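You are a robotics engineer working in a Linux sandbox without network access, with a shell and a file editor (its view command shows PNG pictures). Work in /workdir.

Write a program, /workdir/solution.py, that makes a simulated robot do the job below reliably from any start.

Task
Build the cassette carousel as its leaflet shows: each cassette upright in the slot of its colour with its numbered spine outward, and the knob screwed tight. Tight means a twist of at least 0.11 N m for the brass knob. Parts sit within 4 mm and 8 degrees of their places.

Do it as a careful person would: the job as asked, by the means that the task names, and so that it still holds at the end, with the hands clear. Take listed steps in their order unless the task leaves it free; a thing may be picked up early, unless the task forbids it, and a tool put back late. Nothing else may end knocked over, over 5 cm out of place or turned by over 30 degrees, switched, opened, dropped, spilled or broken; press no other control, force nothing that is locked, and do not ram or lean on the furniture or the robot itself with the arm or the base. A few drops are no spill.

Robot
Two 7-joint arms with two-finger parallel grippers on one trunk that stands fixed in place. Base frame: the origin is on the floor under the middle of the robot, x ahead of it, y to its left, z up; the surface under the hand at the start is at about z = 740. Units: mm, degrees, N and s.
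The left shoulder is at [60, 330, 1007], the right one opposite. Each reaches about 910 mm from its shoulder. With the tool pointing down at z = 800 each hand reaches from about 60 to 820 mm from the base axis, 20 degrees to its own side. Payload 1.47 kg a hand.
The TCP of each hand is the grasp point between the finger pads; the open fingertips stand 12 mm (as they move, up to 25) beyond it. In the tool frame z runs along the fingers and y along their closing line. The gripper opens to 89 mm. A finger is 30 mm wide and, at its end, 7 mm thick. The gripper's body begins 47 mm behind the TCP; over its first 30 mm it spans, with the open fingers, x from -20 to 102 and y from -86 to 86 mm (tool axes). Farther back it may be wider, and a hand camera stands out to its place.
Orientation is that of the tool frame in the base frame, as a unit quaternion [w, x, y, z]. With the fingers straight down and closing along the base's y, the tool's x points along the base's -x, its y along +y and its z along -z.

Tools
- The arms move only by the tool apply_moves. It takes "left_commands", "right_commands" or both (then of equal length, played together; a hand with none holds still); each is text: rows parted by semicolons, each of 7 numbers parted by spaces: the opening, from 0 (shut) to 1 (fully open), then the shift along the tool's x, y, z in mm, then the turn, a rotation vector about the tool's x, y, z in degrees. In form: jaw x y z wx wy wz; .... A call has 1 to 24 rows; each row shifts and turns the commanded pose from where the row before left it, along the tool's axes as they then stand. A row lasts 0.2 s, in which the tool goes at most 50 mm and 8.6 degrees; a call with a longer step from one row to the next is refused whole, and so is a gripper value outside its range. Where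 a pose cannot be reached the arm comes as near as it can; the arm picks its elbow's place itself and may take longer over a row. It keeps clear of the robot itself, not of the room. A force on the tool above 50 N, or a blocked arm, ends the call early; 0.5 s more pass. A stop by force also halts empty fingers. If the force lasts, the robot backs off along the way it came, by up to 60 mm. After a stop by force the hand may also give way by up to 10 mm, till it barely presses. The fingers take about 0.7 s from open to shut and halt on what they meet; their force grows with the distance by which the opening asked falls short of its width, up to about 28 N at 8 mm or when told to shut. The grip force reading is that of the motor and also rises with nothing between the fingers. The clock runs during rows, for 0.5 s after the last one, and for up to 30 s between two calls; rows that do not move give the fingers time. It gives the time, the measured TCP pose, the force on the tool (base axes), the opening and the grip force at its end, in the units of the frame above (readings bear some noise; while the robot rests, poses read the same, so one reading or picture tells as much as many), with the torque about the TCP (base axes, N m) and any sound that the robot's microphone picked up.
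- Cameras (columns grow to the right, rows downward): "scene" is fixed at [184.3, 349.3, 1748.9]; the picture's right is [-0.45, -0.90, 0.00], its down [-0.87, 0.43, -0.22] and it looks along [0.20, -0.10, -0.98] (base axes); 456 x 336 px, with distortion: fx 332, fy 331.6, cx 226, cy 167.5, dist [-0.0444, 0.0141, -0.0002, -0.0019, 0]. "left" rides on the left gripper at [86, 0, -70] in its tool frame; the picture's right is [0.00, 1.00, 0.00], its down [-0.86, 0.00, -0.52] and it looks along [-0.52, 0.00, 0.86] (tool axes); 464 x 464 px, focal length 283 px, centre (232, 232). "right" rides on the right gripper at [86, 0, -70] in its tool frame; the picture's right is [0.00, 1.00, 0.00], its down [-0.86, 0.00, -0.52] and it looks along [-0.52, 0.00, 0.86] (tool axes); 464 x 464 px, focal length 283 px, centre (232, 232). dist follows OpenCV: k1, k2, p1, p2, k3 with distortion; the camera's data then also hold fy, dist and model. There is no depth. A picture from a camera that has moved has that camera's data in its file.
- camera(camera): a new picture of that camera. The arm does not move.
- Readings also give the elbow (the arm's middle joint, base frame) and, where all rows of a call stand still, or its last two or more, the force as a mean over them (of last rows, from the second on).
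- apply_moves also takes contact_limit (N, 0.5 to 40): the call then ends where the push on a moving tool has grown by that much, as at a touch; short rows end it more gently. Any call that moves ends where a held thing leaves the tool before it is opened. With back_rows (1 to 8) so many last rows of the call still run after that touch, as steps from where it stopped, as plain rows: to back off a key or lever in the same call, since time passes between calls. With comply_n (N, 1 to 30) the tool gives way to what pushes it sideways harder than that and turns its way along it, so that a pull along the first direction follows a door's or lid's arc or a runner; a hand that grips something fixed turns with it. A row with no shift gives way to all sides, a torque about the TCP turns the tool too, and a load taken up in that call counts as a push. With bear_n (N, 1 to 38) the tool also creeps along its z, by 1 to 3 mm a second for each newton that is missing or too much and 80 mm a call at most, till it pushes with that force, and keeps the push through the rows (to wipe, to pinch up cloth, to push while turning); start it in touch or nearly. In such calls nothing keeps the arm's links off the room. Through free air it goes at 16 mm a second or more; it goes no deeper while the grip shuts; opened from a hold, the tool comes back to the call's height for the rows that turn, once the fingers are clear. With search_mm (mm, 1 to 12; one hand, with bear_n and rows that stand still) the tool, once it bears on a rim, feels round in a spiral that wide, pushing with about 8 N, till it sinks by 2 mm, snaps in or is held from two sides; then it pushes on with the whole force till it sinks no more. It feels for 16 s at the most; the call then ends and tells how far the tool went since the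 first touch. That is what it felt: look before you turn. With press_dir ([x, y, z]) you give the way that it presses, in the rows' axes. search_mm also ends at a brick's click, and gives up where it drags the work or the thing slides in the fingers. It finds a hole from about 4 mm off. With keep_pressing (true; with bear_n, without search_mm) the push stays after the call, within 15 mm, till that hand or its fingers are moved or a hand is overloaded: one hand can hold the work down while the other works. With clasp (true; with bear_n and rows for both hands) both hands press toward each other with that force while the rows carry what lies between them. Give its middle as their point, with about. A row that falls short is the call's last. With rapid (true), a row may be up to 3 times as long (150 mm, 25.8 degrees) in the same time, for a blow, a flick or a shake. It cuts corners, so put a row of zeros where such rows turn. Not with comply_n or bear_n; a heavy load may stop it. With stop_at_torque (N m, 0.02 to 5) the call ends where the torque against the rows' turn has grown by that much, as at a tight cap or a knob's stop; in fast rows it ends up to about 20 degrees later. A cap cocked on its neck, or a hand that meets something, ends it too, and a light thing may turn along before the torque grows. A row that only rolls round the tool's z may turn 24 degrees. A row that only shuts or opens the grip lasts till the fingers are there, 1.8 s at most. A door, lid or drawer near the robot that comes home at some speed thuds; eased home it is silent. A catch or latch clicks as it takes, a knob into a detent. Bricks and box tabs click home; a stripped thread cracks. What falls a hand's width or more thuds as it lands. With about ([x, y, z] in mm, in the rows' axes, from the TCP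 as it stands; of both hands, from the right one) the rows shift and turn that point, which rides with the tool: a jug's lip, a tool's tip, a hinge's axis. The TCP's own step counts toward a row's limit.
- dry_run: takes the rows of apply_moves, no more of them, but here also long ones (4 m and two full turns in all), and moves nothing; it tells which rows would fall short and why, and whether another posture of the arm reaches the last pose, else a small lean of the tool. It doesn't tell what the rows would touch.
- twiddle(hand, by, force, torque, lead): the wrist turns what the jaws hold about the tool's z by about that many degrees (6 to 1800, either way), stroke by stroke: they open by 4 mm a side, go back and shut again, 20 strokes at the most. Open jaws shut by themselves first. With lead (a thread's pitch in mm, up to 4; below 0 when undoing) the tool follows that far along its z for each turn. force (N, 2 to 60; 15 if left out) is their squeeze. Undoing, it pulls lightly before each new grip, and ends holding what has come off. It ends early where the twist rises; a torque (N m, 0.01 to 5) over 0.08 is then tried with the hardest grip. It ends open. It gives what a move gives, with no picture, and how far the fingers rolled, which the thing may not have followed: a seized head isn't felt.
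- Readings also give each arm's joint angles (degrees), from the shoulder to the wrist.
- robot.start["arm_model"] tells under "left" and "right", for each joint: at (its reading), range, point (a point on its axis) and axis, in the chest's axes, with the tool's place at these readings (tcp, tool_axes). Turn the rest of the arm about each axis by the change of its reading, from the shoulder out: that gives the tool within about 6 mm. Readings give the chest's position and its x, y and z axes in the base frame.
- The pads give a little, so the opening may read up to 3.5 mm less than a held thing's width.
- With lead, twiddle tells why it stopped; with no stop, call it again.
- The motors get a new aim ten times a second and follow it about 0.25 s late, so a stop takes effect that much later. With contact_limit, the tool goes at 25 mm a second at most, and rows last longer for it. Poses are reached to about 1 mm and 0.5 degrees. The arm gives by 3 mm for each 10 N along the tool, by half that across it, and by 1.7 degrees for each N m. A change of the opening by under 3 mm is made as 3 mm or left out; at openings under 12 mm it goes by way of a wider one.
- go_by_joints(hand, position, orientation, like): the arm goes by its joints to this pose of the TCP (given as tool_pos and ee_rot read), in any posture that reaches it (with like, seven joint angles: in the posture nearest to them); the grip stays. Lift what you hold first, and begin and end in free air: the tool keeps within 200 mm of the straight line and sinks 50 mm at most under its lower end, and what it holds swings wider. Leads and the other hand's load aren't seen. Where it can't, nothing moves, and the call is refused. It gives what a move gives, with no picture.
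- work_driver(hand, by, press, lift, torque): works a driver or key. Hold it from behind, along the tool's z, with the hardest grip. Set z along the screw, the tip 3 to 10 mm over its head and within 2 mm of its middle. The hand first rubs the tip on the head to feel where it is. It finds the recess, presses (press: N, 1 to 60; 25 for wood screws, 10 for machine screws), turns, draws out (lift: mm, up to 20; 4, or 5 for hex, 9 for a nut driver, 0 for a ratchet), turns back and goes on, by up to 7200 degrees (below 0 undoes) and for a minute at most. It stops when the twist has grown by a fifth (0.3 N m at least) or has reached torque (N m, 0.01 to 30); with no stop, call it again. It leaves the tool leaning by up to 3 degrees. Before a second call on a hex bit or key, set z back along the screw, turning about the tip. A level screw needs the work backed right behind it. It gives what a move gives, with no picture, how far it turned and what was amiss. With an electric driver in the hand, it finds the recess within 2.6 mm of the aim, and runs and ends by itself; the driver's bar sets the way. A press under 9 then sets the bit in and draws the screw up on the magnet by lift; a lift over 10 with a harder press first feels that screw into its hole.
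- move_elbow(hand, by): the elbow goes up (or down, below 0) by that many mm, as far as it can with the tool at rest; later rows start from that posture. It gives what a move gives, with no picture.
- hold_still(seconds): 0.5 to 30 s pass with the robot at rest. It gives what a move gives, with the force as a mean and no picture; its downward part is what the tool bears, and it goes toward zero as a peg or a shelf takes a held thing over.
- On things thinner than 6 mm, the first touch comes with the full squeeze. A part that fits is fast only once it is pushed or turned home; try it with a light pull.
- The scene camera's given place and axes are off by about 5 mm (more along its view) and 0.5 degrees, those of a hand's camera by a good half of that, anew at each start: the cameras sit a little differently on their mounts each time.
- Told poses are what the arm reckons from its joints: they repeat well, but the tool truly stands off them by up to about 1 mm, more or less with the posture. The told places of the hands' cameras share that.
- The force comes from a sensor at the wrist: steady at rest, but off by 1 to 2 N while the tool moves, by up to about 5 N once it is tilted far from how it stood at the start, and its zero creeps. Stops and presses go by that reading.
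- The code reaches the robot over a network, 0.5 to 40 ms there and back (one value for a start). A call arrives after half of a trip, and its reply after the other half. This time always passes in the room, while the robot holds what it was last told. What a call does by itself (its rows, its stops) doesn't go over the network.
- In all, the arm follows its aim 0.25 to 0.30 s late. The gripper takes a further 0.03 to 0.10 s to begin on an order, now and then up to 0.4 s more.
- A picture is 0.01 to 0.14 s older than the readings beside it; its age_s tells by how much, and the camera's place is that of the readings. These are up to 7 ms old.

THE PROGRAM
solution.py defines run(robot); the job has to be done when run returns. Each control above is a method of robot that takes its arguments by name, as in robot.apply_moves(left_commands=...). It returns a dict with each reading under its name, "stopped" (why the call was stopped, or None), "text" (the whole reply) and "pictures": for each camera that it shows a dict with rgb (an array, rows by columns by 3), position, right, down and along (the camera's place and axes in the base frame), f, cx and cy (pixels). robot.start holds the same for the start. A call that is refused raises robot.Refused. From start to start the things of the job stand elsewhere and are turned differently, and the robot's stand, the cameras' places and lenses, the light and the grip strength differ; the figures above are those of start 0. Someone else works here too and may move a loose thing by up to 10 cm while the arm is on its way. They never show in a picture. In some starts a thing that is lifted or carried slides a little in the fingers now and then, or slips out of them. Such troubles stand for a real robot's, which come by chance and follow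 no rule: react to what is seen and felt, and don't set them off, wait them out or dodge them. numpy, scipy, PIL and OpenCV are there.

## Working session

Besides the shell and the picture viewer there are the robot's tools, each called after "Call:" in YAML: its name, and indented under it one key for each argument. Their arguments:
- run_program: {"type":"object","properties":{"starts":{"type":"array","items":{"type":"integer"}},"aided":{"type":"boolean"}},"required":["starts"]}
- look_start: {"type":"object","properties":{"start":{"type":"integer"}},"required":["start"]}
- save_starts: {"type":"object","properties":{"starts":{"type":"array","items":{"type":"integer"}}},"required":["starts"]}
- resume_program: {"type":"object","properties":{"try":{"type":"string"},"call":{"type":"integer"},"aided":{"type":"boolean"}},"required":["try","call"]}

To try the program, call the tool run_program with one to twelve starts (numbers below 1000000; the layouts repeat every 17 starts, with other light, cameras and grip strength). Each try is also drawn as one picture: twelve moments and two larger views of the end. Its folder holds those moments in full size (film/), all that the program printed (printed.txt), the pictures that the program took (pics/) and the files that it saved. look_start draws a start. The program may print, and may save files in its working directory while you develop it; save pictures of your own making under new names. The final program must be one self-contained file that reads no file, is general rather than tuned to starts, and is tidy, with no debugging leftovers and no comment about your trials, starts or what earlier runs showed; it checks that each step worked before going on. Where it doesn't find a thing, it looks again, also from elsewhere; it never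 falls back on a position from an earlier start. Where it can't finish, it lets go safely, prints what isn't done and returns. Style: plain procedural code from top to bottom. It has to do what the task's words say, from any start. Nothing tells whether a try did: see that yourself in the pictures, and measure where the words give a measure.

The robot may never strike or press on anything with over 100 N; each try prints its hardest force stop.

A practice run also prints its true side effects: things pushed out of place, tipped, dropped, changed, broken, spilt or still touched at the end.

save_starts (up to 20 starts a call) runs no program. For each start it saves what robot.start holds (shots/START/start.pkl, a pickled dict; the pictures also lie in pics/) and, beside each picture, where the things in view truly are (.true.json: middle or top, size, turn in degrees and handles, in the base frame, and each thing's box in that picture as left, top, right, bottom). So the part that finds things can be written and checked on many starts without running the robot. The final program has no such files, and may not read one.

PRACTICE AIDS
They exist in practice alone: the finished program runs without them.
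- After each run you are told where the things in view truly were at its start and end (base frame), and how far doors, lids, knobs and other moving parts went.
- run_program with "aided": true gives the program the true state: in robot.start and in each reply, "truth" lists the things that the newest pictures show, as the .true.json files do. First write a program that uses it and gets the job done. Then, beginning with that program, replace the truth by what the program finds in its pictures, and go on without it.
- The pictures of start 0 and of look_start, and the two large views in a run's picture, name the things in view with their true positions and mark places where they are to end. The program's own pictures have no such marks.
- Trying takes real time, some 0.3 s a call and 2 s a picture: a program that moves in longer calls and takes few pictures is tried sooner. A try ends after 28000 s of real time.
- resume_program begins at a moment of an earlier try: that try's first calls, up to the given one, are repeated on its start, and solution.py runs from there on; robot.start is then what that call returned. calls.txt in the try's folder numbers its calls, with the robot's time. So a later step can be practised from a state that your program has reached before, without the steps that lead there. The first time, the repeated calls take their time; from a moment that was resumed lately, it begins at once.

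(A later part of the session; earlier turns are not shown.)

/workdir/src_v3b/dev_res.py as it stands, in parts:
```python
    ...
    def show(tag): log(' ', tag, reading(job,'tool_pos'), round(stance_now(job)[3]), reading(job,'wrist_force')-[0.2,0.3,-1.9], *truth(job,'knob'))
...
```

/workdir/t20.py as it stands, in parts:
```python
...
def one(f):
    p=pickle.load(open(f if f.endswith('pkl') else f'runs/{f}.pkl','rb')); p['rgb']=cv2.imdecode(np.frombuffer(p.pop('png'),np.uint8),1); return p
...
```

```bash
cd /workdir && cat src/a_head.py src/dev_drop.py src/dev_log.py; cat st.sh
```

```text
"""Build the cassette carousel as its leaflet shows.

Order: bearing, platter and column onto the foot's spindle, the eight cassettes
into their slots, then the crown, and the knob screwed tight.

Units are mm, degrees and N, in the base frame. A thing's pose is a 4x4 matrix
with its origin in the middle of its underside. A hand's stance is
[x, y, z, heading, tilt, cant]: the heading is the way its camera side faces,
the tilt leans the fingers that way, and the cant is the slope of their closing line.
"""
from contextlib import suppress
from itertools import combinations, product
from types import SimpleNamespace

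import cv2
import numpy as np
from scipy.optimize import linear_sum_assignment
from scipy.spatial import ConvexHull, KDTree
from scipy.spatial.transform import Rotation

TABLE = 740.0
FULL_GAP = 89.0
UP = np.array([0.0, 0.0, 1.0])
ALL_ROUND = np.arange(0, 360, 10)
CAMERA = np.array([86.0, 0.0, -70.0])              # in the tool frame
SIGHT = np.array([-0.516, 0.0, 0.857])


class Trouble(Exception):
    """A step did not work; the message says what was seen or felt."""


class Refusal(Trouble):
    """The robot would not make a move."""


# ---------------------------------------------------------------- geometry

def unit(v):
    return v / np.maximum(np.linalg.norm(v, axis=-1, keepdims=True), 1e-9)


def wrap(angle):
    return (angle + 180.0) % 360.0 - 180.0


def azimuth(v):
    v = np.asarray(v)
    return np.degrees(np.arctan2(v[..., 1], v[..., 0]))


def level(angle):
    """The level unit vector with this azimuth."""
    a = np.radians(angle)
    return np.stack([np.cos(a), np.sin(a), np.zeros_like(a)], -1)


def pose_at(position, yaw=0.0, pitch=0.0, roll=0.0):
    pose = np.eye(4)
    pose[:3, :3] = Rotation.from_euler("ZYX", [yaw, pitch, roll], degrees=True).as_matrix()
    pose[:3, 3] = position
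    return pose


def placed(pose, points):
    return np.asarray(points) @ pose[:3, :3].T + pose[:3, 3]


def plumb(heading, cant):
    """The steepest way up between the fingers."""
    slope = np.radians(cant)[..., None]
    return UP * np.cos(slope) + level(heading + 90) * np.sin(slope)


def tool_axes(heading, tilt, cant=0.0):
    """The tool's axes as matrix columns, for one stance or many."""
    ahead, up, lean = level(heading), plumb(heading, cant), np.radians(tilt)[..., None]
    x = ahead * np.cos(lean) + up * np.sin(lean)
    z = ahead * np.sin(lean) - up * np.cos(lean)
    return np.stack([x, np.cross(z, x), z], -1)


def tool_pose(stance):
    pose = np.eye(4)
    pose[:3, :3] = tool_axes(*stance[3:])
    pose[:3, 3] = stance[:3]
    return pose


def stance_of(tcp, axes):
    return np.array([*tcp, azimuth(axes[:, 1]) + 90, *np.degrees([np.arctan2(axes[2, 0], -axes[2, 2]), np.arcsin(axes[2, 1])])])


def raised(stances, by):
    out = np.array(stances, float)
    out[..., :3] += by * plumb(out[..., 3], out[..., 5])
    return out


def stances_with(point, at, headings, tilts):
    """All stances of these headings and tilts that bring a point of the tool to a place."""
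    heading, tilt = (g.ravel() for g in np.meshgrid(np.asarray(headings, float), np.asarray(tilts, float)))
    return np.column_stack([at - tool_axes(heading, tilt) @ np.asarray(point, float), heading, tilt, 0 * tilt])


def swung(stances, axis, angle):
    """The stances turned about an upright axis."""
    out = np.array(stances, float)
    out[..., :3] = placed(pose_at(axis, angle), out[..., :3] - axis)
    out[..., 3] += angle
    return out


def apart(pose, other):
    return np.linalg.norm(pose[:3, 3] - other[:3, 3])


def lean_of(pose):
    return np.degrees(np.arccos(np.clip(pose[2, 2], -1, 1)))


def spun(pose, angle):
    """A pose turned about its own z."""
    return pose @ pose_at([0, 0, 0], angle)


def in_steps(stances, step, turn=8.0):
    """The way through these stances, cut into short steps; the first stance is left out."""
    out = []
    for a, b in zip(stances[:-1], stances[1:]):
        d = b - a
        d[3] = wrap(d[3])
        count = int(np.ceil(max(np.linalg.norm(d[:3]) / step, np.linalg.norm(d[3:]) / turn, 1)))
        out += [a + d * k / count for k in range(1, count + 1)]
    return np.array(out)


KINDS = ["bearing","platter","column","crown","knob"]
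DROPS = set()
_put_in, _restand, _search, _call, _survey = put_in, restand, search, call, survey
_g, _count = [], [0]
def survey(job):
    _g.append(np.random.default_rng(int(job.robot.start['pictures']['left']['rgb'].sum())))
    DROPS.update(_g[0].choice(KINDS, 4, replace=False).tolist())
    if not set(KINDS) & set(SLOTS): ORDER[:] = [n for n in ORDER if n not in SLOTS or n in ('green', 'yellow', 'orange')]
    _survey(job)
def _release(job):
    name = job.held
    job.held = None; job.poses[name] = measured_pose(job) @ job.grip; job.lost.add(name)
    set_gap(job, open_gap(job.width))
    log('DROP', name, 'from', job.poses[name][:3, 3], 'foot', job.poses['foot'][:2, 3])
    raise Trouble('released')
def call(job, control, **a):
    r = _call(job, control, **a)
    if _count[0] and job.held:
        _count[0] -= 1
        if not _count[0]:
            follow(job, [stance_now(job) + [*_g[0].normal(0, 2, 2), 0, *_g[0].normal(0, 1.5, 3)]])
            _release(job)
    return r
def put_in(job):
    name, g = job.held, _g[0]
    if name in DROPS:
        DROPS.discard(name)
        if g.random() < .4:
            now = stance_now(job); h = g.uniform(40, 190)
            go(job, raised(now, h))
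            follow(job, [raised(now, h) + [*g.normal(0, 1.5, 2), 0, *g.normal(0, 1.5, 3)]])
            _release(job)
        _count[0] = g.integers(2, 5)
    try: _put_in(job)
    finally: _count[0] = 0
def _skip(job, name, why):
    log('NOTE skip', name, why, middle_of(name, job.poses[name]), lean_of(job.poses[name]))
    pickle.dump({k: v for k, v in vars(job).items() if k not in ('robot', 'reply')} | {'reply': {k: v for k, v in job.reply.items() if k not in ('pictures', 'truth')}}, open(f'skip_{name}.pkl', 'wb'))
    if name in ORDER: ORDER.remove(name)
def restand(job, name, keep_clear=()):
    try: _restand(job, name, keep_clear)
    except Trouble as t:
        if "get at" in str(t) and name in SLOTS: _skip(job, name, t)
        raise
_miss = {}
def search(job, name, spots):
    try: _search(job, name, spots)
    except Trouble as t:
        _miss[name] = _miss.get(name, 0) + 1
        if name in SLOTS and _miss[name] > 1: _skip(job, name, t); job.lost.discard(name); del job.poses[name]
        raise
_not_done = not_done
def not_done(job):
    return [s for s in _not_done(job) if s != "tightening the knob" or "knob" in ORDER]


import pickle, time
print = lambda *a: None
_t0 = time.time()
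def log(*a):
    open("log.txt", "a").write(" ".join(np.array2string(np.round(np.asarray(v, float), 2 if np.abs(v).max(initial=0) < 3 else 1), max_line_width=300, suppress_small=True) if isinstance(v, (np.ndarray, float, np.floating)) else str(v) for v in a) + "\n")
_n = [0, 0]
def _things(reply):
    t = reply.get('truth'); return t['things'] if isinstance(t, dict) else t
def _short(n): return n.replace('carousel ', '').replace('brass ', '').split()[0]
_cam = {}
def keep(job, picture):
    p = dict(picture); rgb = p.pop('rgb')
    p['png'] = cv2.imencode('.png', rgb)[1].tobytes(); p['tag'] = ''; p['cam'] = job.arm.hand
    p['read'] = {k: v for k, v in job.reply.items() if k not in ('pictures', 'text', 'truth', 'arm_model')}
    p['truth'] = _things(_cam['last']); p['job'] = {k: getattr(job, k) for k in ('lens', 'poses', 'built', 'lost', 'fixtures', 'held', 'width', 'grip', 'table_tint', 'table_edge')}
    pickle.dump(p, open('p%03d.pkl' % _n[0], 'wb'))
    tr = [f"{_short(a['name'])} {a['centre']} y{a['yaw']} t{a['tilt']} z{a['foot_top_z']}" for a in p['truth'] or [] if _short(a['name']) in ((job.held, *job.lost) if job.held or job.lost else ())]
    log('  pic', _n[0], 'call', _n[1], *tr); _n[0] += 1; _n[1] += 1
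def trace(job, control, arguments):
    _n[1] += 1
    r = job.reply
    if r['stopped']: log('    !', control, 'call', _n[1], r['stopped'].split('):')[-1][:45], reading(job, 'wrist_force'))
    for line in r['text'].splitlines():
        if 'sound' in line.lower() or 'microphone' in line.lower(): log('    SOUND', line[:150])
    if r['stopped'] and 'left the tool' in r['stopped']: open('texts.txt', 'a').write(r['text'] + '\n\n')
    open('trace.txt', 'a').write(f"{_n[1]} {r['time']} {time.time() - _t0:.0f} {control} {reading(job, 'tool_pos')} {reading(job, 'wrist_force')} gap {reading(job, 'finger_gap')} J {reading(job, 'joint angles')}\n")
_run = run
def run(robot):
    camera = robot.camera
    def spy(**k):
        _cam['last'] = camera(**k); return _cam['last']
    class R:
        Refused = robot.Refused; start = robot.start; camera = staticmethod(spy)
        def __getattr__(s, n): return getattr(robot, n)
    try: _run(R())
    except Exception:
        import traceback; log(traceback.format_exc()); print(traceback.format_exc()[-600:])
#!/bin/bash
for d in /workdir/runs/$1_start*; do echo "--- $(basename $d) $(tail -1 $d/trace.txt | cut -d' ' -f1-3)"; grep -E "TROUBLE|DROP|STOPPED|seek|Traceback|Error|DONE|NOTE" $d/log.txt | grep -v released | cut -c1-200; grep -E "^  grip" $d/log.txt | awk '$4>1.25*$3+0.05 || $4<0.55' ; grep -E "relocate" $d/log.txt | awk '$3<0.65'; done
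```

```bash
cd /workdir && cat src/d_vision.py src/c_shapes.py
```

```text
# ---------------------------------------------------------------- pictures

def corrected(view, lens):
    """The camera's true axes (as rows) and place, given how it sits off its told mount."""
    axes = Rotation.from_rotvec(lens[3:], degrees=True).as_matrix().T @ view.told_axes
    return axes, view.told_position + lens[:3] @ view.told_axes


def project(view, points):
    seen = (points - view.position.astype(points.dtype)) @ view.axes.T.astype(points.dtype)
    return seen[..., :2] * (view.focal / np.maximum(seen[..., 2:], 1)) + view.centre.astype(points.dtype)


def sample(image, pixels):
    flat = pixels.reshape(-1, pixels.shape[-2], 2).astype(np.float32)
    values = [cv2.remap(image, flat[k:k + 30000], None, cv2.INTER_LINEAR) for k in range(0, len(flat), 30000)]
    return np.concatenate(values).reshape(*pixels.shape[:-1], -1)


def clear_of_fingers(view, tool, gap):
    """A mask of the pixels that the hand's own fingers and body leave free."""
    mask = np.ones(view.rgb.shape[:2], np.uint8)
    tip, inner = fingertip(gap), gap / 2
    parts = [[(x, y, -44) for x in (-30, 24) for y in (-55, 55)] + [(x, y, -68) for x in (-30, 24) for y in (-55, 55)]]
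    for side in (-1, 1):
        parts.append([(x, side * (inner + y), tip + z) for x in (-16, 16)
                      for y, z in ((-0.5, 1), (8, 1), (13, -14), (13, -42), (-0.5, -42))])
        parts.append([(x, side * (inner + y), z) for x in (-14, 14)
                      for y, z in ((0, tip - 38), (16, tip - 36), (44, -50), (44, -64), (-inner + 4, -56))])
    for corners in parts:
        pixels = project(view, placed(tool, np.array(corners, float)))
        cv2.fillConvexPoly(mask, cv2.convexHull(pixels.round().astype(np.int32)), 0)
    return cv2.erode(mask, np.ones((5, 5), np.uint8), borderValue=0).astype(np.float32)


def make_view(picture, lens, tool, gap):
    """A picture with its camera, and maps of its edges' directions that don't depend on the light."""
    view = SimpleNamespace(
        told_axes=np.array([picture["right"], picture["down"], picture["along"]]),
        told_position=np.array(picture["position"]), focal=float(picture["f"]),
        centre=np.array([picture["cx"] - 0.5, picture["cy"] - 0.5]), tool=tool,
        rgb=cv2.GaussianBlur(picture["rgb"].astype(np.float32), (0, 0), 0.7))
    view.axes, view.position = corrected(view, lens)
    free = clear_of_fingers(view, tool, gap)
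    slope = (cv2.Scharr(view.rgb, -1, 1, 0) + 1j * cv2.Scharr(view.rgb, -1, 0, 1)) / 32
    doubled = np.sum(slope ** 2, -1)
    energy = np.abs(doubled).astype(np.float32)
    floor = (1.5 + 0.02 * view.rgb.mean(-1)) ** 2
    around = cv2.GaussianBlur(energy, (0, 0), 3.0) + floor
    doubled = doubled / np.sqrt((energy + floor) * around) * free
    view.sharp = np.dstack([doubled.real, doubled.imag, free]).astype(np.float32)
    view.soft = cv2.GaussianBlur(view.sharp, (0, 0), 1.6) * np.float32([1.6, 1.6, 1])
    return view


def look(job):
    send(job, [[0] * 6])
    picture = job.robot.camera(camera=job.arm.hand)["pictures"][job.arm.hand]
    keep(job, picture)
    return make_view(picture, job.lens, measured_pose(job), float(reading(job, "finger_gap")))


def hidden(points, eye, pieces):
    """Which points have one of these pieces between them and the eye."""
    out = np.zeros(len(points), bool)
    for piece in pieces:
        depth = points @ piece.planes[:, :3].T + piece.planes[:, 3] + 0.02
        climb = (eye - points) @ piece.planes[:, :3].T
        crossing = -depth / np.where(np.abs(climb) < 1e-9, 1e-9, climb)
        enters = np.where(climb < 0, crossing, 0).max(1)
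        leaves = np.where(climb >= 0, crossing, 1).min(1)
        out |= np.maximum(enters, 0) < leaves
    return out


def behind(points, view, blockers):
    """Which points are hidden from the camera by one of these things, given as (model, pose) pairs."""
    out = np.zeros(len(points), bool)
    for model, pose in blockers:
        back = np.linalg.inv(pose)
        out[~out] = hidden(placed(back, points[~out]), placed(back, view.position), model.pieces)
    return out


def outline(model, pose, view, blockers=()):
    """The model's visible edge points, each with its doubled direction in the picture and its weight."""
    eye = placed(np.linalg.inv(pose), view.position)
    points, tangents, first, second = model.edges.transpose(1, 0, 2)
    facing = [np.sum(normals * (eye - points), -1) > 0 for normals in (first, second)]
    rim = facing[0] != facing[1]
    keep = np.flatnonzero(rim | (facing[0] & (np.sum(first * second, -1) < 0.3)))
    keep = keep[~behind(placed(pose, points[keep]), view, [(model, pose), *blockers])]
    world = placed(pose, points[keep])
    stretch = project(view, placed(pose, points[keep] + tangents[keep])) - project(view, world)
    normal = stretch[:, 1] - 1j * stretch[:, 0]
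    weight = np.minimum(np.abs(normal), 12) * np.where(rim[keep], 1.0, 0.5)
    doubled = np.exp(2j * np.angle(normal)) * weight
    return world.astype(np.float32), np.column_stack([doubled.real, doubled.imag, weight]).astype(np.float32)


def match(view, edge_map, points, weights):
    """For each set of outline points: the edge evidence found, and the length of outline in view."""
    if not len(weights):
        return np.zeros((2, len(points)))
    found = np.einsum("knc,nc->ck", sample(edge_map, project(view, points)), weights)
    return np.array([found[0] + found[1], found[2]])


def in_view(view, point, margin=40):
    pixel = project(view, np.asarray(point, float))
    return bool(np.all(pixel > -margin) and np.all(pixel < np.array(view.rgb.shape[1::-1]) + margin))


def scan(model, views, spots, poses):
    """Try the model, lying as in each of the poses, at every spot; gives the fits, spots by poses."""
    sums = np.zeros((2, len(spots), len(poses)))
    tiles = np.unique(spots[:, :2] // 60, axis=0, return_inverse=True)[1].ravel()
    for tile in range(tiles.max() + 1):
        members = np.flatnonzero(tiles == tile)
        middle = spots[members].mean(0)
        shifts = (spots[members] - middle)[:, None].astype(np.float32)
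        for view in views:
            if in_view(view, middle):
                for k, pose in enumerate(poses):
                    points, weights = outline(model, pose_at(middle) @ pose, view)
                    stride = len(points) // 70 + 1
                    sums[:, members, k] += match(view, view.soft, points[::stride] + shifts, weights[::stride] * stride)
    return sums[0] / (sums[1] + 4 * model.radius)


def refine(model, pose, views, spread, axes=np.eye(3), blockers=(), pivot=None):
    """The best fit near this pose, and the pose that gives it. The spread is how far to shift along and turn about the axes."""
    random = np.random.default_rng(0)
    spread = np.array(spread, float)
    if pivot is None:
        pivot = placed(pose, [0, 0, model.height / 2])

    def moved(change):
        out = np.eye(4)
        out[:3, :3] = Rotation.from_rotvec(axes @ change[3:], degrees=True).as_matrix()
        out[:3, 3] = pivot - out[:3, :3] @ pivot + axes @ change[:3]
        return out @ pose

    mean, scatter = np.zeros(6), np.diag(spread)
    for turn in range(12):
        if turn % 4 == 0:
            base, lines = mean, [outline(model, moved(mean), view, blockers) for view in views]
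        changes = mean + random.standard_normal((160, 6)) @ scatter
        slide, spin = (np.float32((changes - base)[:, k:k + 3] @ axes.T)[:, None] for k in (0, 3))
        sums = np.zeros((2, len(changes)))
        for view, (points, weights) in zip(views, lines):
            tried = points + slide + np.cross(np.radians(spin), points - np.float32(pivot + axes @ base[:3]))
            sums += match(view, view.soft if turn < 3 else view.sharp, tried, weights)
        fits = sums[0] / (sums[1] + model.radius * np.clip(len(views), 1, 4))
        best = np.argsort(0.01 * np.sum((changes / np.maximum(spread, 1e-9)) ** 2, 1) - fits)[:20]
        scatter = 1.1 * np.linalg.qr((changes[best] - (changes[best].mean(0) + mean) / 2) / np.sqrt(20), "r")
        mean = changes[best].mean(0)
    return float(fits[best].mean()), moved(mean)



def edge_misses(view, points, weights, reach):
    """For outline points: how far across the outline the picture's edge lies, in pixels, how plain
    that edge is, and how the miss changes as the point moves along the camera's axes."""
    half = np.arctan2(weights[:, 1], weights[:, 0]) / 2
    normals = np.column_stack([np.cos(half), np.sin(half)])
    steps = np.arange(-reach, reach + 0.1, 0.5)
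    found = sample(view.sharp, project(view, points)[:, None] + steps[:, None] * normals[:, None])
    strength = np.einsum("nsc,nc->ns", found, weights * [1, 1, 0]) / np.maximum(weights[:, 2:], 1e-6)
    peaks = (strength[:, 1:-1] > strength[:, :-2]) & (strength[:, 1:-1] >= strength[:, 2:])
    best = np.argmax(peaks * strength[:, 1:-1] * np.exp(-0.7 * (steps[1:-1] / reach) ** 2), 1)
    rows = np.arange(len(points))
    before, top, after = (strength[rows, best + k] for k in range(3))
    miss = steps[best + 1] + 0.25 * (after - before) / np.maximum(2 * top - before - after, 1e-6)
    plain = peaks[rows, best] * np.clip(top - 0.4, 0, 1) * weights[:, 2] * (found[..., 2].min(1) > 0.9)
    seen = (points - view.position) @ view.axes.T
    slope = np.column_stack([normals, -np.sum(normals * seen[:, :2], 1) / seen[:, 2]]) * view.focal / seen[:, 2:]
    return np.clip(miss, -reach, reach), plain * (seen[:, 2] > 30), slope, seen


def calibrate(views, things, lens, reach):
    """How the camera sits on its mount, from things at rest on the table seen from several sides.

    The things, as [model, pose] pairs, and the views are corrected along the way. At first
    an outline may lie this many pixels off its edge.
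    """
    prior = np.concatenate([[3, 3, 3, 0.3, 0.3, 0.3], np.tile([20, 20, 0.5, 10], len(things)),
                            np.tile([0.4, 0.4, 0.4, 0.04, 0.04, 0.04], len(views))])
    state = np.zeros(len(prior))
    state[:6] = lens
    first = [pose for _, pose in things]
    of_view = 6 + 4 * len(things) + 6 * np.arange(len(views))[:, None] + np.arange(6)
    for reach in np.geomspace(reach, 2, 4 + reach):
        normal, pull = np.diag(1.0 / prior ** 2), -state / prior ** 2
        for view, own in zip(views, of_view):
            view.axes, view.position = corrected(view, state[:6] + state[own])
            for k, (model, pose) in enumerate(things):
                if not in_view(view, pose[:3, 3]):
                    continue
                points, weights = outline(model, pose, view)
                miss, plain, slope, seen = edge_misses(view, points, weights, reach)
                camera = -np.hstack([slope, np.radians(np.cross(seen, slope))])
                slide = slope @ view.axes
                jacobian = np.column_stack([camera, camera, slide, np.radians(np.cross(points - pose[:3, 3], slide)[:, 2])])
                trust = 0.2 * plain / (1 + (3 * miss / reach) ** 2) ** 2
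                columns = np.concatenate([np.arange(6), own, 6 + 4 * k + np.arange(4)])
                normal[np.ix_(columns, columns)] += jacobian.T @ (jacobian * trust[:, None])
                pull[columns] += jacobian.T @ (trust * miss)
        state += np.linalg.solve(normal, pull)
        for thing, pose, change in zip(things, first, state[6:6 + 4 * len(things)].reshape(-1, 4)):
            thing[1] = pose_at(pose[:3, 3] + change[:3], change[3]) @ pose_at(-pose[:3, 3]) @ pose
    return state[:6]

# ---------------------------------------------------------------- shapes of the parts

def convex(corners):
    """A convex piece: its bounding planes, and points along its edges with the two faces at each."""
    hull = ConvexHull(corners)
    normals, rows = hull.equations[:, :3], []
    for face, (vertices, neighbours) in enumerate(zip(hull.simplices, hull.neighbors)):
        for k, other in enumerate(neighbours):
            if other > face and normals[face] @ normals[other] < 0.99999:
                a, b = hull.points[np.delete(vertices, k)]
                count = int(np.ceil(np.linalg.norm(b - a) / 4))
                rows += [[a + (b - a) * (i + 0.5) / count, (b - a) / count, normals[face], normals[other]]
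                         for i in range(count)]
    return SimpleNamespace(planes=np.unique(hull.equations.round(5), axis=0), edges=np.array(rows),
                           corners=hull.points)


def lathe(*profile):
    """A round piece from (radius, height) pairs."""
    sides = 24 if max(r for r, _ in profile) < 8 else 48
    ring = level(np.arange(sides) * 360 / sides) * (1 + (np.pi / sides) ** 2 / 3)
    return convex(np.vstack([ring * r + UP * z for r, z in profile]))


def block(xs, ys, zs, yaw=0.0):
    return convex(placed(pose_at([0, 0, 0], yaw), [[x, y, z] for x in xs for y in ys for z in zs]))


def shape(*pieces):
    corners = np.vstack([p.corners for p in pieces])
    return SimpleNamespace(pieces=pieces, edges=np.vstack([p.edges for p in pieces]), corners=corners,
                           height=corners[:, 2].max(), radius=np.linalg.norm(corners[:, :2], axis=1).max())


def moved_piece(piece, pose):
    normals = piece.planes[:, :3] @ pose[:3, :3].T
    edges = piece.edges @ pose[:3, :3].T
    edges[:, 0] += pose[:3, 3]
    return SimpleNamespace(planes=np.column_stack([normals, piece.planes[:, 3] - normals @ pose[:3, 3]]),
                           edges=edges, corners=placed(pose, piece.corners))


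def bore(height):
    return lathe((5.5, -0.05), (5.5, height + 0.05))


def trough(yaw):
    """One of the platter's slots: two side walls, the outer wall and the inner tab."""
    return [block((45, 102), (9.3, 11.8), (3, 20.3), yaw), block((45, 102), (-9.3, -11.8), (3, 20.3), yaw),
            block((102, 104.9), (-12.5, 12.5), (3, 20.8), yaw), block((26.8, 29.3), (-8.2, 8.2), (3, 20.8), yaw)]


SLOTS = ["red", "orange", "yellow", "green", "teal", "blue", "purple", "pink"]    # anticlockwise
HUES = np.array([357, 27, 49, 130, 182, 222, 270, 330])
CASSETTE = shape(block((-34.5, 34.5), (-8.3, 8.3), (0, 109)))                      # the spine faces +x
CASSETTE_TOP = shape(block((-34.5, 34.5), (-8.3, 8.3), (108.9, 109)))
RACK_PLACES = [(x, y, 4) for x in (-52, 52) for y in (-69, -23, 23, 69)]
RACK_TOPS = shape(*[block((x - 34.5, x + 34.5), (y - 8.3, y + 8.3), (z + 108.9, z + 109)) for x, y, z in RACK_PLACES])
RACK = shape(block((-95, 95), (-94, 94), (0, 4.5)),
             *[block((x - 30, x + 30), (y + 9.4 * side, y + 15.2 * side), (0, 17.5)) for x, y, _ in RACK_PLACES for side in (-1, 1)])
LEAFLET = shape(convex(np.array([[x, y, z] for y in (-210, 210) for x, z in ((0, 0), (193, 0), (186, 265))], float)))
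SLOT = shape(block((27, 105), (-12, 12), (3, 21)))
DISC = [lathe((107.8, 0), (107.8, 5.3)), lathe((20.8, 1), (20.8, 46.3)), bore(46.3)]
SHAPES = {
    "foot": shape(lathe((66, 0), (66, 9.6), (63.5, 12.3), (12, 20.5)),
                  lathe((4.9, 15), (4.9, 170)), lathe((4.2, 165), (4.2, 180.5), (3.2, 181.5))),
    "bearing": shape(lathe((20.5, 0), (20.5, 11.3)), bore(11.3)),
    "platter": shape(*DISC, *[piece for k in range(8) for piece in trough(45 * k)]),
    "column": shape(lathe((13.7, 0), (13.7, 72)), bore(72)),
    "crown": shape(lathe((41.8, 0), (41.8, 5.7)), lathe((19.8, 1), (19.8, 19.8)), bore(19.8)),
    "knob": shape(lathe((11.2, 0), (11.2, 16)), lathe((13.7, 13), (15.8, 16), (15.8, 25.8), (13.6, 29), (6.3, 31))),
    **{colour: CASSETTE for colour in SLOTS}}

# Where each part belongs on the carousel, whose x runs along the red slot.
SEATS = {
    **{name: pose_at([0, 0, z]) for name, z in
       (("foot", 0), ("bearing", 20.5), ("platter", 32), ("column", 77), ("crown", 149), ("knob", 170))},
    **{colour: pose_at(level(45 * k) * 66 + 37 * UP, 45 * k) for k, colour in enumerate(SLOTS)}}
ORDER = ["foot", "bearing", "platter", "column", "green", "yellow", "orange", "red",
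         "pink", "purple", "blue", "teal", "crown", "knob"]
EITHER_WAY_UP = ("bearing", "column")
STUD_TOP, SHOULDER, SLOT_LIP = TABLE + 182, TABLE + 170, TABLE + 53
PITCH = 1.25                                                                       # of the stud's thread

# How wide each part is where it's gripped, and how far above its underside the fingers end.
GRIPS = {"foot": (9.8, 153), "bearing": (41, 1.5), "platter": (41.6, 27.7), "column": (27.4, 50),
         "crown": (39.6, 7.5), "knob": (31.6, 10.5), **{colour: (16.6, 82) for colour in SLOTS}}


# Where else a part can be gripped: its width there, how far that stretches to each side of its axis, and up it.
WAISTS = {"bearing": [(41, 0, 2, 9)], "platter": [(41.6, 0, 29, 44)],
          "column": [(27.4, 0, 3, 69)], "crown": [(39.6, 0, 8, 18), (83.6, 0, 1, 5)], "knob": [(31.6, 0, 17, 25)],
          **{colour: [(16.6, 32, 3, 106), (69, 6, 3, 106)] for colour in SLOTS}}

# The leans with which a part can be let go on the table, and how far each leaves it from standing right.
RESTS = {"bearing": {0: 0, 180: 0, 30: 1}, "platter": {0: 0}, "column": {0: 0, 180: 0, 90: 6},
         "crown": {0: 0, 30: 1, 60: 2, 180: 8}, "knob": {0: 0, 12: 1, 90: 6}, **{colour: {0: 0, 90: 6} for colour in SLOTS}}


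def cassette_skin():
    """Points on a cassette about its middle, their normals, and how each counts the three maps of colour_maps."""
    coloured, white, rows = (1, 0, -0.3), (-0.3, 0.6, -0.25), []
    for side in (-1, 1):
        for x in (-32, -22, -11, 0, 11, 22, 32):
            rows += [[x, 8.3 * side, z, 0, side, 0, *(white if abs(x) < 28 and 6 < z < 52 else coloured)] for z in np.linspace(3, 106, 12)]
            rows += [[x, y, 54.5 + 54.5 * side, 0, 0, side, *coloured] for y in (-4, 4)]
    rows = np.float32(rows)
    return SimpleNamespace(points=rows[:, :3] - np.float32(54.5 * UP), normals=rows[:, 3:6], weights=rows[:, 6:] / 40)


SKIN = cassette_skin()


def shape_of(job, name):
    """A part's shape; the foot's takes in what has been put on its spindle."""
    if name != "foot":
        return SHAPES[name]
    return shape(*[moved_piece(piece, SEATS[part]) for part in ["foot", *job.built[1:]] if part not in SLOTS
                   for piece in SHAPES[part].pieces])


def middle_of(name, pose):
    return placed(pose, SHAPES[name].height / 2 * UP)


def pose_of(job, name):
    if name == job.held:
        return measured_pose(job) @ job.grip
    return job.poses["foot"] @ SEATS[name] if name in job.built else job.poses[name]
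```

```bash
cd /workdir && awk '/DROP knob/{f=1} f' runs/036_start31/log.txt | head -70 | cut -c1-220; cat ds.py t20.py
```

```text
DROP knob from [406.5 354.  908.5] foot [568.   86.1]
TROUBLE released
  travel [ 407.2  354.3 1013.6   27.8   -1.2   -1.4] to [ 449.8  148.4 1080.   -25.     0.     0. ] up 1013.6 via 0 cost 0. least 64.6
  pic 69 call 506 knob [389.0, 220.0, 755.0] y-125.0 t74 z[730.0, 780.0]
  pic 70 call 509 knob [389.0, 220.0, 755.0] y-125.0 t74 z[730.0, 780.0]
  pic 71 call 512 knob [389.0, 220.0, 755.0] y-125.0 t74 z[730.0, 780.0]
  pic 72 call 515 knob [389.0, 220.0, 755.0] y-125.0 t74 z[730.0, 780.0]
  pic 73 call 518 knob [389.0, 220.0, 755.0] y-125.0 t74 z[730.0, 780.0]
  pic 74 call 521 knob [389.0, 220.0, 755.0] y-125.0 t74 z[730.0, 780.0]
  stock foot 0.87 [568.1  86.1 740. ]
  stock pink 0.96 0.44
  stock teal 0.86 2.43
  stock red 0.83 0.53
  stock blue 0.81 0.57
  stock purple 0.81 0.3
  rough knob 0.58 [301.7 331.5 924. ] 0.
  travel [ 389.7  122.7 1037.6  -60.6   19.8    0. ] to [ 275.   285.3 1085.4  240.     0.     0. ] up 1037.6 via 0 cost 0. least 72.4
  pic 75 call 525 knob [389.0, 220.0, 755.0] y-125.0 t74 z[730.0, 780.0]
  travel [ 274.8  285.6 1086.   239.7    0.2    0.1] to [ 355.   331.5 1085.4    0.     0.     0. ] up 1086. via 0 cost 0. least 73.4
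  pic 76 call 530 knob [389.0, 220.0, 755.0] y-125.0 t74 z[730.0, 780.0]
  travel [ 355.3  330.9 1085.3   -0.1   -0.2   -0.3] to [ 275.   377.7 1085.4  120.     0.     0. ] up 1085.3 via 2 cost 53.8 least 31.5
  pic 77 call 538 knob [389.0, 220.0, 755.0] y-125.0 t74 z[730.0, 780.0]
    round [(0.15, 0), (0.16, 7), (0.23, 25), (0.26, 54), (0.24, 77), (0.18, 88), (0.23, 136), (0.18, 175)]
  examined knob 0.26 [293.  344.8 939.3] lean 53.8 x [-0.58 -0.13 -0.8 ]
  rough knob 0.29 [308.8 245.1 772.5] 0.
  rough knob 0.52 [ 997.2 -106.9  758.6] 50.
  rough knob 0.5 [956.6 -99.1 758.6] 50.
  rough knob 0.65 [300.8 332.1 927.3] 25.
  travel [ 275.3  377.9 1085.4  119.6    0.4    0. ] to [ 274.1  285.9 1088.7  240.     0.     0. ] up 1085.4 via 2 cost 54.2 least 31.4
  pic 78 call 549 knob [389.0, 220.0, 755.0] y-125.0 t74 z[730.0, 780.0]
  travel [ 274.6  285.5 1089.   239.9   -0.     0. ] to [ 354.1  332.1 1088.7    0.     0.     0. ] up 1089. via 0 cost 0. least 73.4
  pic 79 call 554 knob [389.0, 220.0, 755.0] y-125.0 t74 z[730.0, 780.0]
  travel [ 353.7  332.7 1088.8   -0.     0.1    0.3] to [ 274.1  378.3 1088.7  120.     0.     0. ] up 1088.8 via 2 cost 58.3 least 30.8
  pic 80 call 562 knob [389.0, 220.0, 755.0] y-125.0 t74 z[730.0, 780.0]
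    round [(0.11, 0), (0.21, 3), (0.16, 24), (0.24, 55), (0.26, 76), (0.21, 85), (0.22, 134), (0.19, 177)]
  examined knob 0.26 [293.6 344.7 941.2] lean 75.9 x [-0.24  0.   -0.97]
  rough knob 0.42 [510.9 268.7 927.7] 135.
  travel [ 274.5  377.9 1089.3  120.3    0.1   -0.1] to [ 476.6  227.8 1089.1  230.     0.     0. ] up 1089.3 via 2 cost 53.6 least 31.5
  pic 81 call 572 knob [389.0, 220.0, 755.0] y-125.0 t74 z[730.0, 780.0]
  travel [ 477.2  228.6 1088.7  230.1   -0.1   -0.2] to [ 563.4  259.4 1089.1  350.     0.     0. ] up 1088.7 via 0 cost 0. least 97.
  pic 82 call 577 knob [389.0, 220.0, 755.0] y-125.0 t74 z[730.0, 780.0]
  travel [ 562.5  259.7 1089.4  -10.     0.     0.1] to [ 492.7  318.8 1089.1  110.     0.     0. ] up 1089.4 via 0 cost 0. least 62.4
  pic 83 call 582 knob [389.0, 220.0, 755.0] y-125.0 t74 z[730.0, 780.0]
    round [(0.23, 0), (0.16, 4), (0.21, 22), (0.21, 48), (0.32, 82), (0.32, 87), (0.2, 137), (0.2, 173)]
  examined knob 0.32 [515.8 260.8 921.8] lean 86.7 x [-0.01  0.06 -1.  ]
TROUBLE the knob can't be found
  travel [ 491.9  318.4 1090.2  110.1   -0.1    0.1] to [ 449.8  148.4 1080.   -25.     0.     0. ] up 1090.2 via 0 cost 0. least 67.9
  pic 84 call 589 knob [389.0, 220.0, 755.0] y-125.0 t74 z[730.0, 780.0]
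  pic 85 call 592 knob [389.0, 220.0, 755.0] y-125.0 t74 z[730.0, 780.0]
  pic 86 call 595 knob [389.0, 220.0, 755.0] y-125.0 t74 z[730.0, 780.0]
  pic 87 call 598 knob [389.0, 220.0, 755.0] y-125.0 t74 z[730.0, 780.0]
  pic 88 call 601 knob [389.0, 220.0, 755.0] y-125.0 t74 z[730.0, 780.0]
  pic 89 call 604 knob [389.0, 220.0, 755.0] y-125.0 t74 z[730.0, 780.0]
  stock foot 0.88 [568.  86. 740.]
  stock pink 0.95 0.47
  stock teal 0.85 2.69
  stock red 0.85 0.76
  stock blue 0.81 0.72
  stock purple 0.83 0.39
  rough knob 0.59 [301.5 331.9 924. ] 0.
  travel [ 389.9  123.1 1037.4  -60.5   20.2   -0.1] to [ 274.9  285.7 1085.4  240.     0.     0. ] up 1037.4 via 0 cost 0. least 72.5
  pic 90 call 608 knob [389.0, 220.0, 755.0] y-125.0 t74 z[730.0, 780.0]
  travel [ 275.1  285.6 1085.3  239.8   -0.1    0.1] to [ 354.8  331.9 1085.4    0.     0.     0. ] up 1085.3 via 0 cost 0. least 73.4
  pic 91 call 613 knob [389.0, 220.0, 755.0] y-125.0 t74 z[730.0, 780.0]
  travel [ 354.5  330.8 1085.4   -0.1   -0.2   -0.2] to [ 274.9  378.1 1085.4  120.     0.     0. ] up 1085.4 via 2 cost 56.8 least 31.
  pic 92 call 621 knob [389.0, 220.0, 755.0] y-125.0 t74 z[730.0, 780.0]
    round [(0.12, 0), (0.21, 2), (0.2, 26), (0.19, 49), (0.24, 78), (0.2, 83), (0.22, 135), (0.18, 176)]
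  examined knob 0.24 [289.9 342.5 940.1] lean 77.5 x [ 0.02  0.22 -0.98]
  rough knob 0.4 [453.5 321.1 924. ] 0.
  rough knob 0.5 [956.9 -98.8 758.6] 50.
import pickle,glob,cv2,numpy as np
def load(run):
    out=[]
    for f in sorted(glob.glob(run+'/p[0-9]*.pkl')):
        p=pickle.load(open(f,'rb')); p['rgb']=cv2.imdecode(np.frombuffer(p.pop('png'),np.uint8),1); out.append(p)
    return out
def short(n): return n.replace('carousel ','').replace('brass ','').split()[0]
def truth(p): return {short(a['name']):a for a in p['truth'] or []}
def mont(ims,n):
    h=max(i.shape[0] for i in ims);w=max(i.shape[1] for i in ims)
    o=np.zeros((h*((len(ims)+n-1)//n),w*n,3),np.uint8)
    for k,i in enumerate(ims): o[k//n*h:k//n*h+i.shape[0],k%n*w:k%n*w+i.shape[1]]=i
    return o
def show(ims,n,name='m'): cv2.imwrite(f'/workdir/v/{name}.png',mont(ims,n)[:,:,::-1])
def proj(p,X):
    d=np.asarray(X,float)-p['position']; z=d@p['along']; return np.stack([p['cx']+p['f']*(d@p['right'])/z,p['cy']+p['f']*(d@p['down'])/z],-1)-.5
import solution as S
def mkview(p,lens=np.zeros(6)):
    r=p['read']; h=p['cam']; w,x,y,z=r[h+'_ee_rot']; T=np.eye(4); T[:3,:3]=S.Rotation.from_quat([x,y,z,w]).as_matrix(); T[:3,3]=r[h+'_tool_pos']
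    v=S.make_view(p,lens,T,r[h+'_finger_gap']); v.p=p; v.tag=p['tag']; return v
def tpose(a):
    n=short(a['name']); yaw=a['yaw']-90
    return S.pose_at([a['centre'][0],a['centre'][1],a['foot_top_z'][0]],yaw)
def draw(v,items,z=2,base=None,blockers=()):
    im=cv2.resize(v.p['rgb'] if base is None else base,None,fx=z,fy=z,interpolation=cv2.INTER_CUBIC)
    for m,pose in items:
        pts,w=S.outline(m,pose,v,blockers)
        for u in (S.project(v,pts)+.5)*z-.5:
            if abs(u).max()<5000: cv2.circle(im,(int(round(u[0]*16)),int(round(u[1]*16))),14,(0,255,0),-1,cv2.LINE_AA,4)
    return im
from ds import *
import sys
def one(f):
    p=pickle.load(open(f if f.endswith('pkl') else f'runs/{f}.pkl','rb')); p['rgb']=cv2.imdecode(np.frombuffer(p.pop('png'),np.uint8),1); return p
if __name__=='__main__':
    ims=[]
    for f in sys.argv[1:]:
        p=one(f); j=p['job']; v=mkview(p,j['lens']); im=draw(v,[(S.SHAPES[j['held']],v.tool@j['grip'])],2)
        ims.append(im[250:850,264:664] if j['held']!='platter' else cv2.resize(im,(600,600))[:,100:500])
    show(ims,4)
```

```bash
cd /workdir && cat > t24.py <<'E'
from t20 import *
ims=[one(f'036_start31/p{k:03d}')['rgb'] for k in range(69,75)]
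show(ims,3)
E
python3 t24.py; cat src/f_room.py
```

```text
# ---------------------------------------------------------------- room to move
# What stands on the table is taken as upright prisms with rounded corners:
# rows of x, y, yaw, half length, half width, rounding and top.

TABLE_TOP = [0, 0, 0, 5000, 5000, 0, TABLE]


def prisms_of(model, pose):
    rows = []
    for piece in model.pieces:
        corners = placed(pose, piece.corners)
        plan = cv2.convexHull(corners[:, :2].astype(np.float32))
        (x, y), (length, width), yaw = cv2.minAreaRect(plan)
        rounding = min(length, width) / 2 * (cv2.contourArea(plan) < 0.82 * length * width)
        rows.append([x, y, yaw, length / 2 - rounding, width / 2 - rounding, rounding, corners[:, 2].max()])
    return rows


def fixtures(leaflet, rack, platter, shoulder):
    """What stays put: the leaflet, the rack, the window and the walls round them, the arm's base and the other kit."""
    steps = [[*placed(leaflet, [97 + 15.5 * k, 0, 0])[:2], azimuth(leaflet[:3, 0]), 97 - 15.5 * k, 210, 0, TABLE + 44.2 * (k + 1)]
             for k in range(6)]
    return [*steps,
            *prisms_of(RACK, rack),
            [0, rack[1, 3] + 218 + 1000, 0, 5000, 1000, 0, 3000],
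            [0, rack[1, 3] + 189 + 1000, 0, 5000, 1000, 0, TABLE + 80],
            *[[rack[0, 3] + x, rack[1, 3] + 189 + 1000, 0, 1000, 1000, 0, 3000] for x in (144 + 1000, -280 - 1000)],
            [leaflet[0, 3] + 260 + 1000, 0, 0, 1000, 5000, 0, 3000],
            [*shoulder[:2], 0, 0, 0, 70, shoulder[2]],
            [0, platter[1, 3] - 140 - 1000, 0, 5000, 1000, 0, TABLE + 185]]


def obstacles(job, without=()):
    names = [name for name in job.poses if name not in (job.held, *without, *job.lost)]
    return np.array([*job.fixtures, *[row for name in names for row in prisms_of(SHAPES[name], pose_of(job, name))]])


def plan_distance(points, prisms):
    """From each point to each prism, seen from above."""
    x, y = points[..., 0, None] - prisms[:, 0], points[..., 1, None] - prisms[:, 1]
    cos, sin = np.cos(np.radians(prisms[:, 2])), np.sin(np.radians(prisms[:, 2]))
    along, across = np.abs(x * cos + y * sin) - prisms[:, 3], np.abs(y * cos - x * sin) - prisms[:, 4]
    return outside(along, across) - prisms[:, 5]


def outside(a, b):
    return np.hypot(np.maximum(a, 0), np.maximum(b, 0)) + np.minimum(np.maximum(a, b), 0)


def finger_balls(gap):
    """Balls that fill the fingers, as rows of x, y, z and radius in the tool frame."""
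    return np.array([[x * (15 - r), side * (gap / 2 + r), fingertip(gap) - depth, r] for side in (-1, 1) for x in (-1, 0, 1)
                     for depth, r in ((3.5, 3.5), (11, 4.5), (21, 6), (33, 6))])


def body_balls(gap):
    knuckles = [[0, side * (gap / 2 + y), z, r] for side in (-1, 1) for y, z, r in ((13, -24, 10), (20, -40, 13), (27, -58, 15))]
    corners = [[x, y, -57, 10] for x in (-10, 10) for y in (-42, 42)]
    return np.array([*knuckles, *corners, [0, -28, -69, 22], [0, 0, -69, 22], [0, 28, -69, 22], [0, -20, -110, 32], [0, 20, -110, 32],
                     [0, 0, -150, 48], [0, 0, -200, 45], [0, 0, -250, 45], [0, 0, -290, 48],
                     [-38, 0, -102, 24], [92, 0, -80, 25], [62, 0, -104, 16]], float)


def on_tool(chain, balls):
    centres = chain.tcp[:, None] + balls[:, :3] @ chain.tool.transpose(0, 2, 1)
    return np.concatenate([centres, np.broadcast_to(balls[:, 3:], (*centres.shape[:2], 1))], -1)


def arm_balls(chain, gap):
    """Balls that fill the hand's body and the forearm, for each posture."""
    elbow, wrist = chain.points[:, 3:4], chain.points[:, 5:6]
    centres = np.hstack([elbow + (wrist - elbow) * np.linspace(0, 1, 6)[:, None], elbow + 70 * chain.axes[:, 3:4]])
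    return np.hstack([on_tool(chain, body_balls(gap)), np.dstack([centres, np.full(centres.shape[:2], 55)])])


def clearance(balls, prisms, wider=0.0):
    """For each set of balls, the least distance to each prism."""
    balls, prisms = balls.astype(np.float32), prisms.astype(np.float32)
    return (outside(plan_distance(balls, prisms) - wider, balls[..., 2:3] - prisms[:, 6]) - balls[..., 3:]).min(1)


def crowding(distances, margin):
    return np.sum(np.maximum(1 - distances / margin, 0) ** 2, -1)


def rate(job, ways, gap, prisms, beside=(), spare=0.0):
    """How well the arm can go each of these ways; minus infinity where it can't.

    A way is a few stances. It must keep clear of the prisms throughout, and at
    its first stance also of those beside it, with some mm and degrees to spare.
    """
    worth, least = np.zeros(len(ways)), np.full(len(ways), 15.0)
    left, joints = np.arange(len(ways)), None
    for k in range(ways.shape[1]):
        if not len(left):
            break
        joints, room = postures(job.arm, ways[left, k], joints)
        chain, around = links(job.arm, joints), np.vstack([prisms, TABLE_TOP, *(beside if k == 0 else ())])
        fingers = clearance(on_tool(chain, finger_balls(gap)), around)
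        body = clearance(arm_balls(chain, gap), around)
        least[left] = np.minimum(least[left], room)
        worth[left] -= 10 * crowding(fingers, 8) + 25 * crowding(body, 25)
        worth[left] -= 0.04 * np.abs(joints - reading(job, "joint angles")).max(1) * (k == 0)
        able = (room > spare) & (fingers.min(1) > 0) & (body.min(1) > 3 + spare / 2)
        worth[left[~able]] = -np.inf
        left, joints = left[able], joints[able]
    return worth + least


def choose(job, ways, gap, prisms, liking=0.0, **options):
    """The best of these ways that the arm can go, or None."""
    worth = rate(job, ways, gap, prisms, **options) + liking
    return ways[np.argmax(worth)] if np.isfinite(worth).any() else None


def with_lift(stances, by):
    return np.stack([stances, raised(stances, by)], 1)


def rising(arm, stance, heights, seed=None):
    """Stances and postures straight above this stance, at these heights or as near as the arm gets."""
    stances = np.tile(stance, (len(heights), 1))
    stances[:, 2] = np.maximum(heights, stance[2])
    if seed is None:
        seed = postures(arm, stance[None])[0][0]
    joints, room = postures(arm, stances, np.tile(seed, (len(heights), 1)))
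    last = np.maximum(np.cumsum(np.cumprod(room > -6)) - 1, 0)
    return stances[last], joints[last]


def home(arm, height):
    """A stance from which the arm gets anywhere on its side of the table."""
    heading = -25 * arm.outboard
    return np.array([*(arm.shoulder + 430 * level(heading))[:2], height, heading, 0, 0])


def travel(job, goal):
    """Go up as far as is needed, over to the goal by the joints, and down to it."""
    arm, now, prisms = job.arm, stance_now(job), np.vstack([obstacles(job), TABLE_TOP])
    heights = np.arange(min(now[2], goal[2]), max(now[2], goal[2], TABLE + 380) + 1, 20)
    ups, firsts = rising(arm, now, heights, reading(job, "joint angles"))
    _, lasts = rising(arm, goal, heights)
    _, middles = rising(arm, home(arm, heights[0]), heights)
    load = finger_balls(max(arm.gap, job.width * bool(job.held)))
    if job.held:
        points = placed(job.grip, SHAPES[job.held].edges[:, 0])
        points = points[::len(points) // 150 + 1]
        load = np.vstack([load, np.column_stack([points, np.full(len(points), 2)])])
    best = (np.inf,)
    for height, up, first, last, between in zip(heights, ups, firsts, lasts, middles):
        for via in ([], [np.append(between[:6], first[6]), np.append(between[:6], last[6])]):
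            cost = 0.05 * (height - heights[0]) + 4 * len(via)
            if cost < best[0]:
                chain = links(arm, np.vstack([first, along_joints([first, *via, last], 2.0)]))
                balls = np.hstack([on_tool(chain, load), arm_balls(chain, arm.gap)])
                near = prisms[plan_distance(chain.tcp, prisms).min(0) < 350]
                cost += 100 * crowding(clearance(balls, near, wider=25).min(0), 20)
                if cost < best[0]:
                    gaps = clearance(balls, near)
                    best = (cost, up, [*via, last], (gaps - np.minimum(gaps[0] - 3, 0)).min())
    cost, up, route, least = best
    log("  travel", now, "to", goal, "up", up[2], "via", len(route) - 1, "cost", cost, "least", least)
    if least < 0:
        raise Trouble("there is no free way for the hand")
    if up[2] > now[2] + 2:
        go(job, up)
    swing(job, along_joints([reading(job, "joint angles"), *route], 35.0))
    go(job, goal)


def withdraw(job):
    """Take the hand straight up, then to where it is clear of everything."""
    now = stance_now(job)
    go(job, rising(job.arm, now, np.arange(now[2], max(now[2], TABLE + 280) + 1, 10), reading(job, "joint angles"))[0][-1], 20)
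    travel(job, home(job.arm, TABLE + 340))


def look_at(job, spot, distance, sides, tilt=25):
    """Pictures of a spot, taken with the camera about so far round from the arm's line and the hand about so tilted."""
    options, views = stances_with(CAMERA + distance * SIGHT, spot, ALL_ROUND, range(-20, 60, 10)), []
    for side in sides:
        off = np.abs(wrap(options[:, 3] - bearing_from(job.arm, spot) - side))
        way = choose(job, options[:, None], job.arm.gap, obstacles(job), -0.5 * off - 0.8 * np.abs(options[:, 4] - tilt), spare=3)
        if way is not None:
            travel(job, way[0])
            views.append(look(job))
    return views
```

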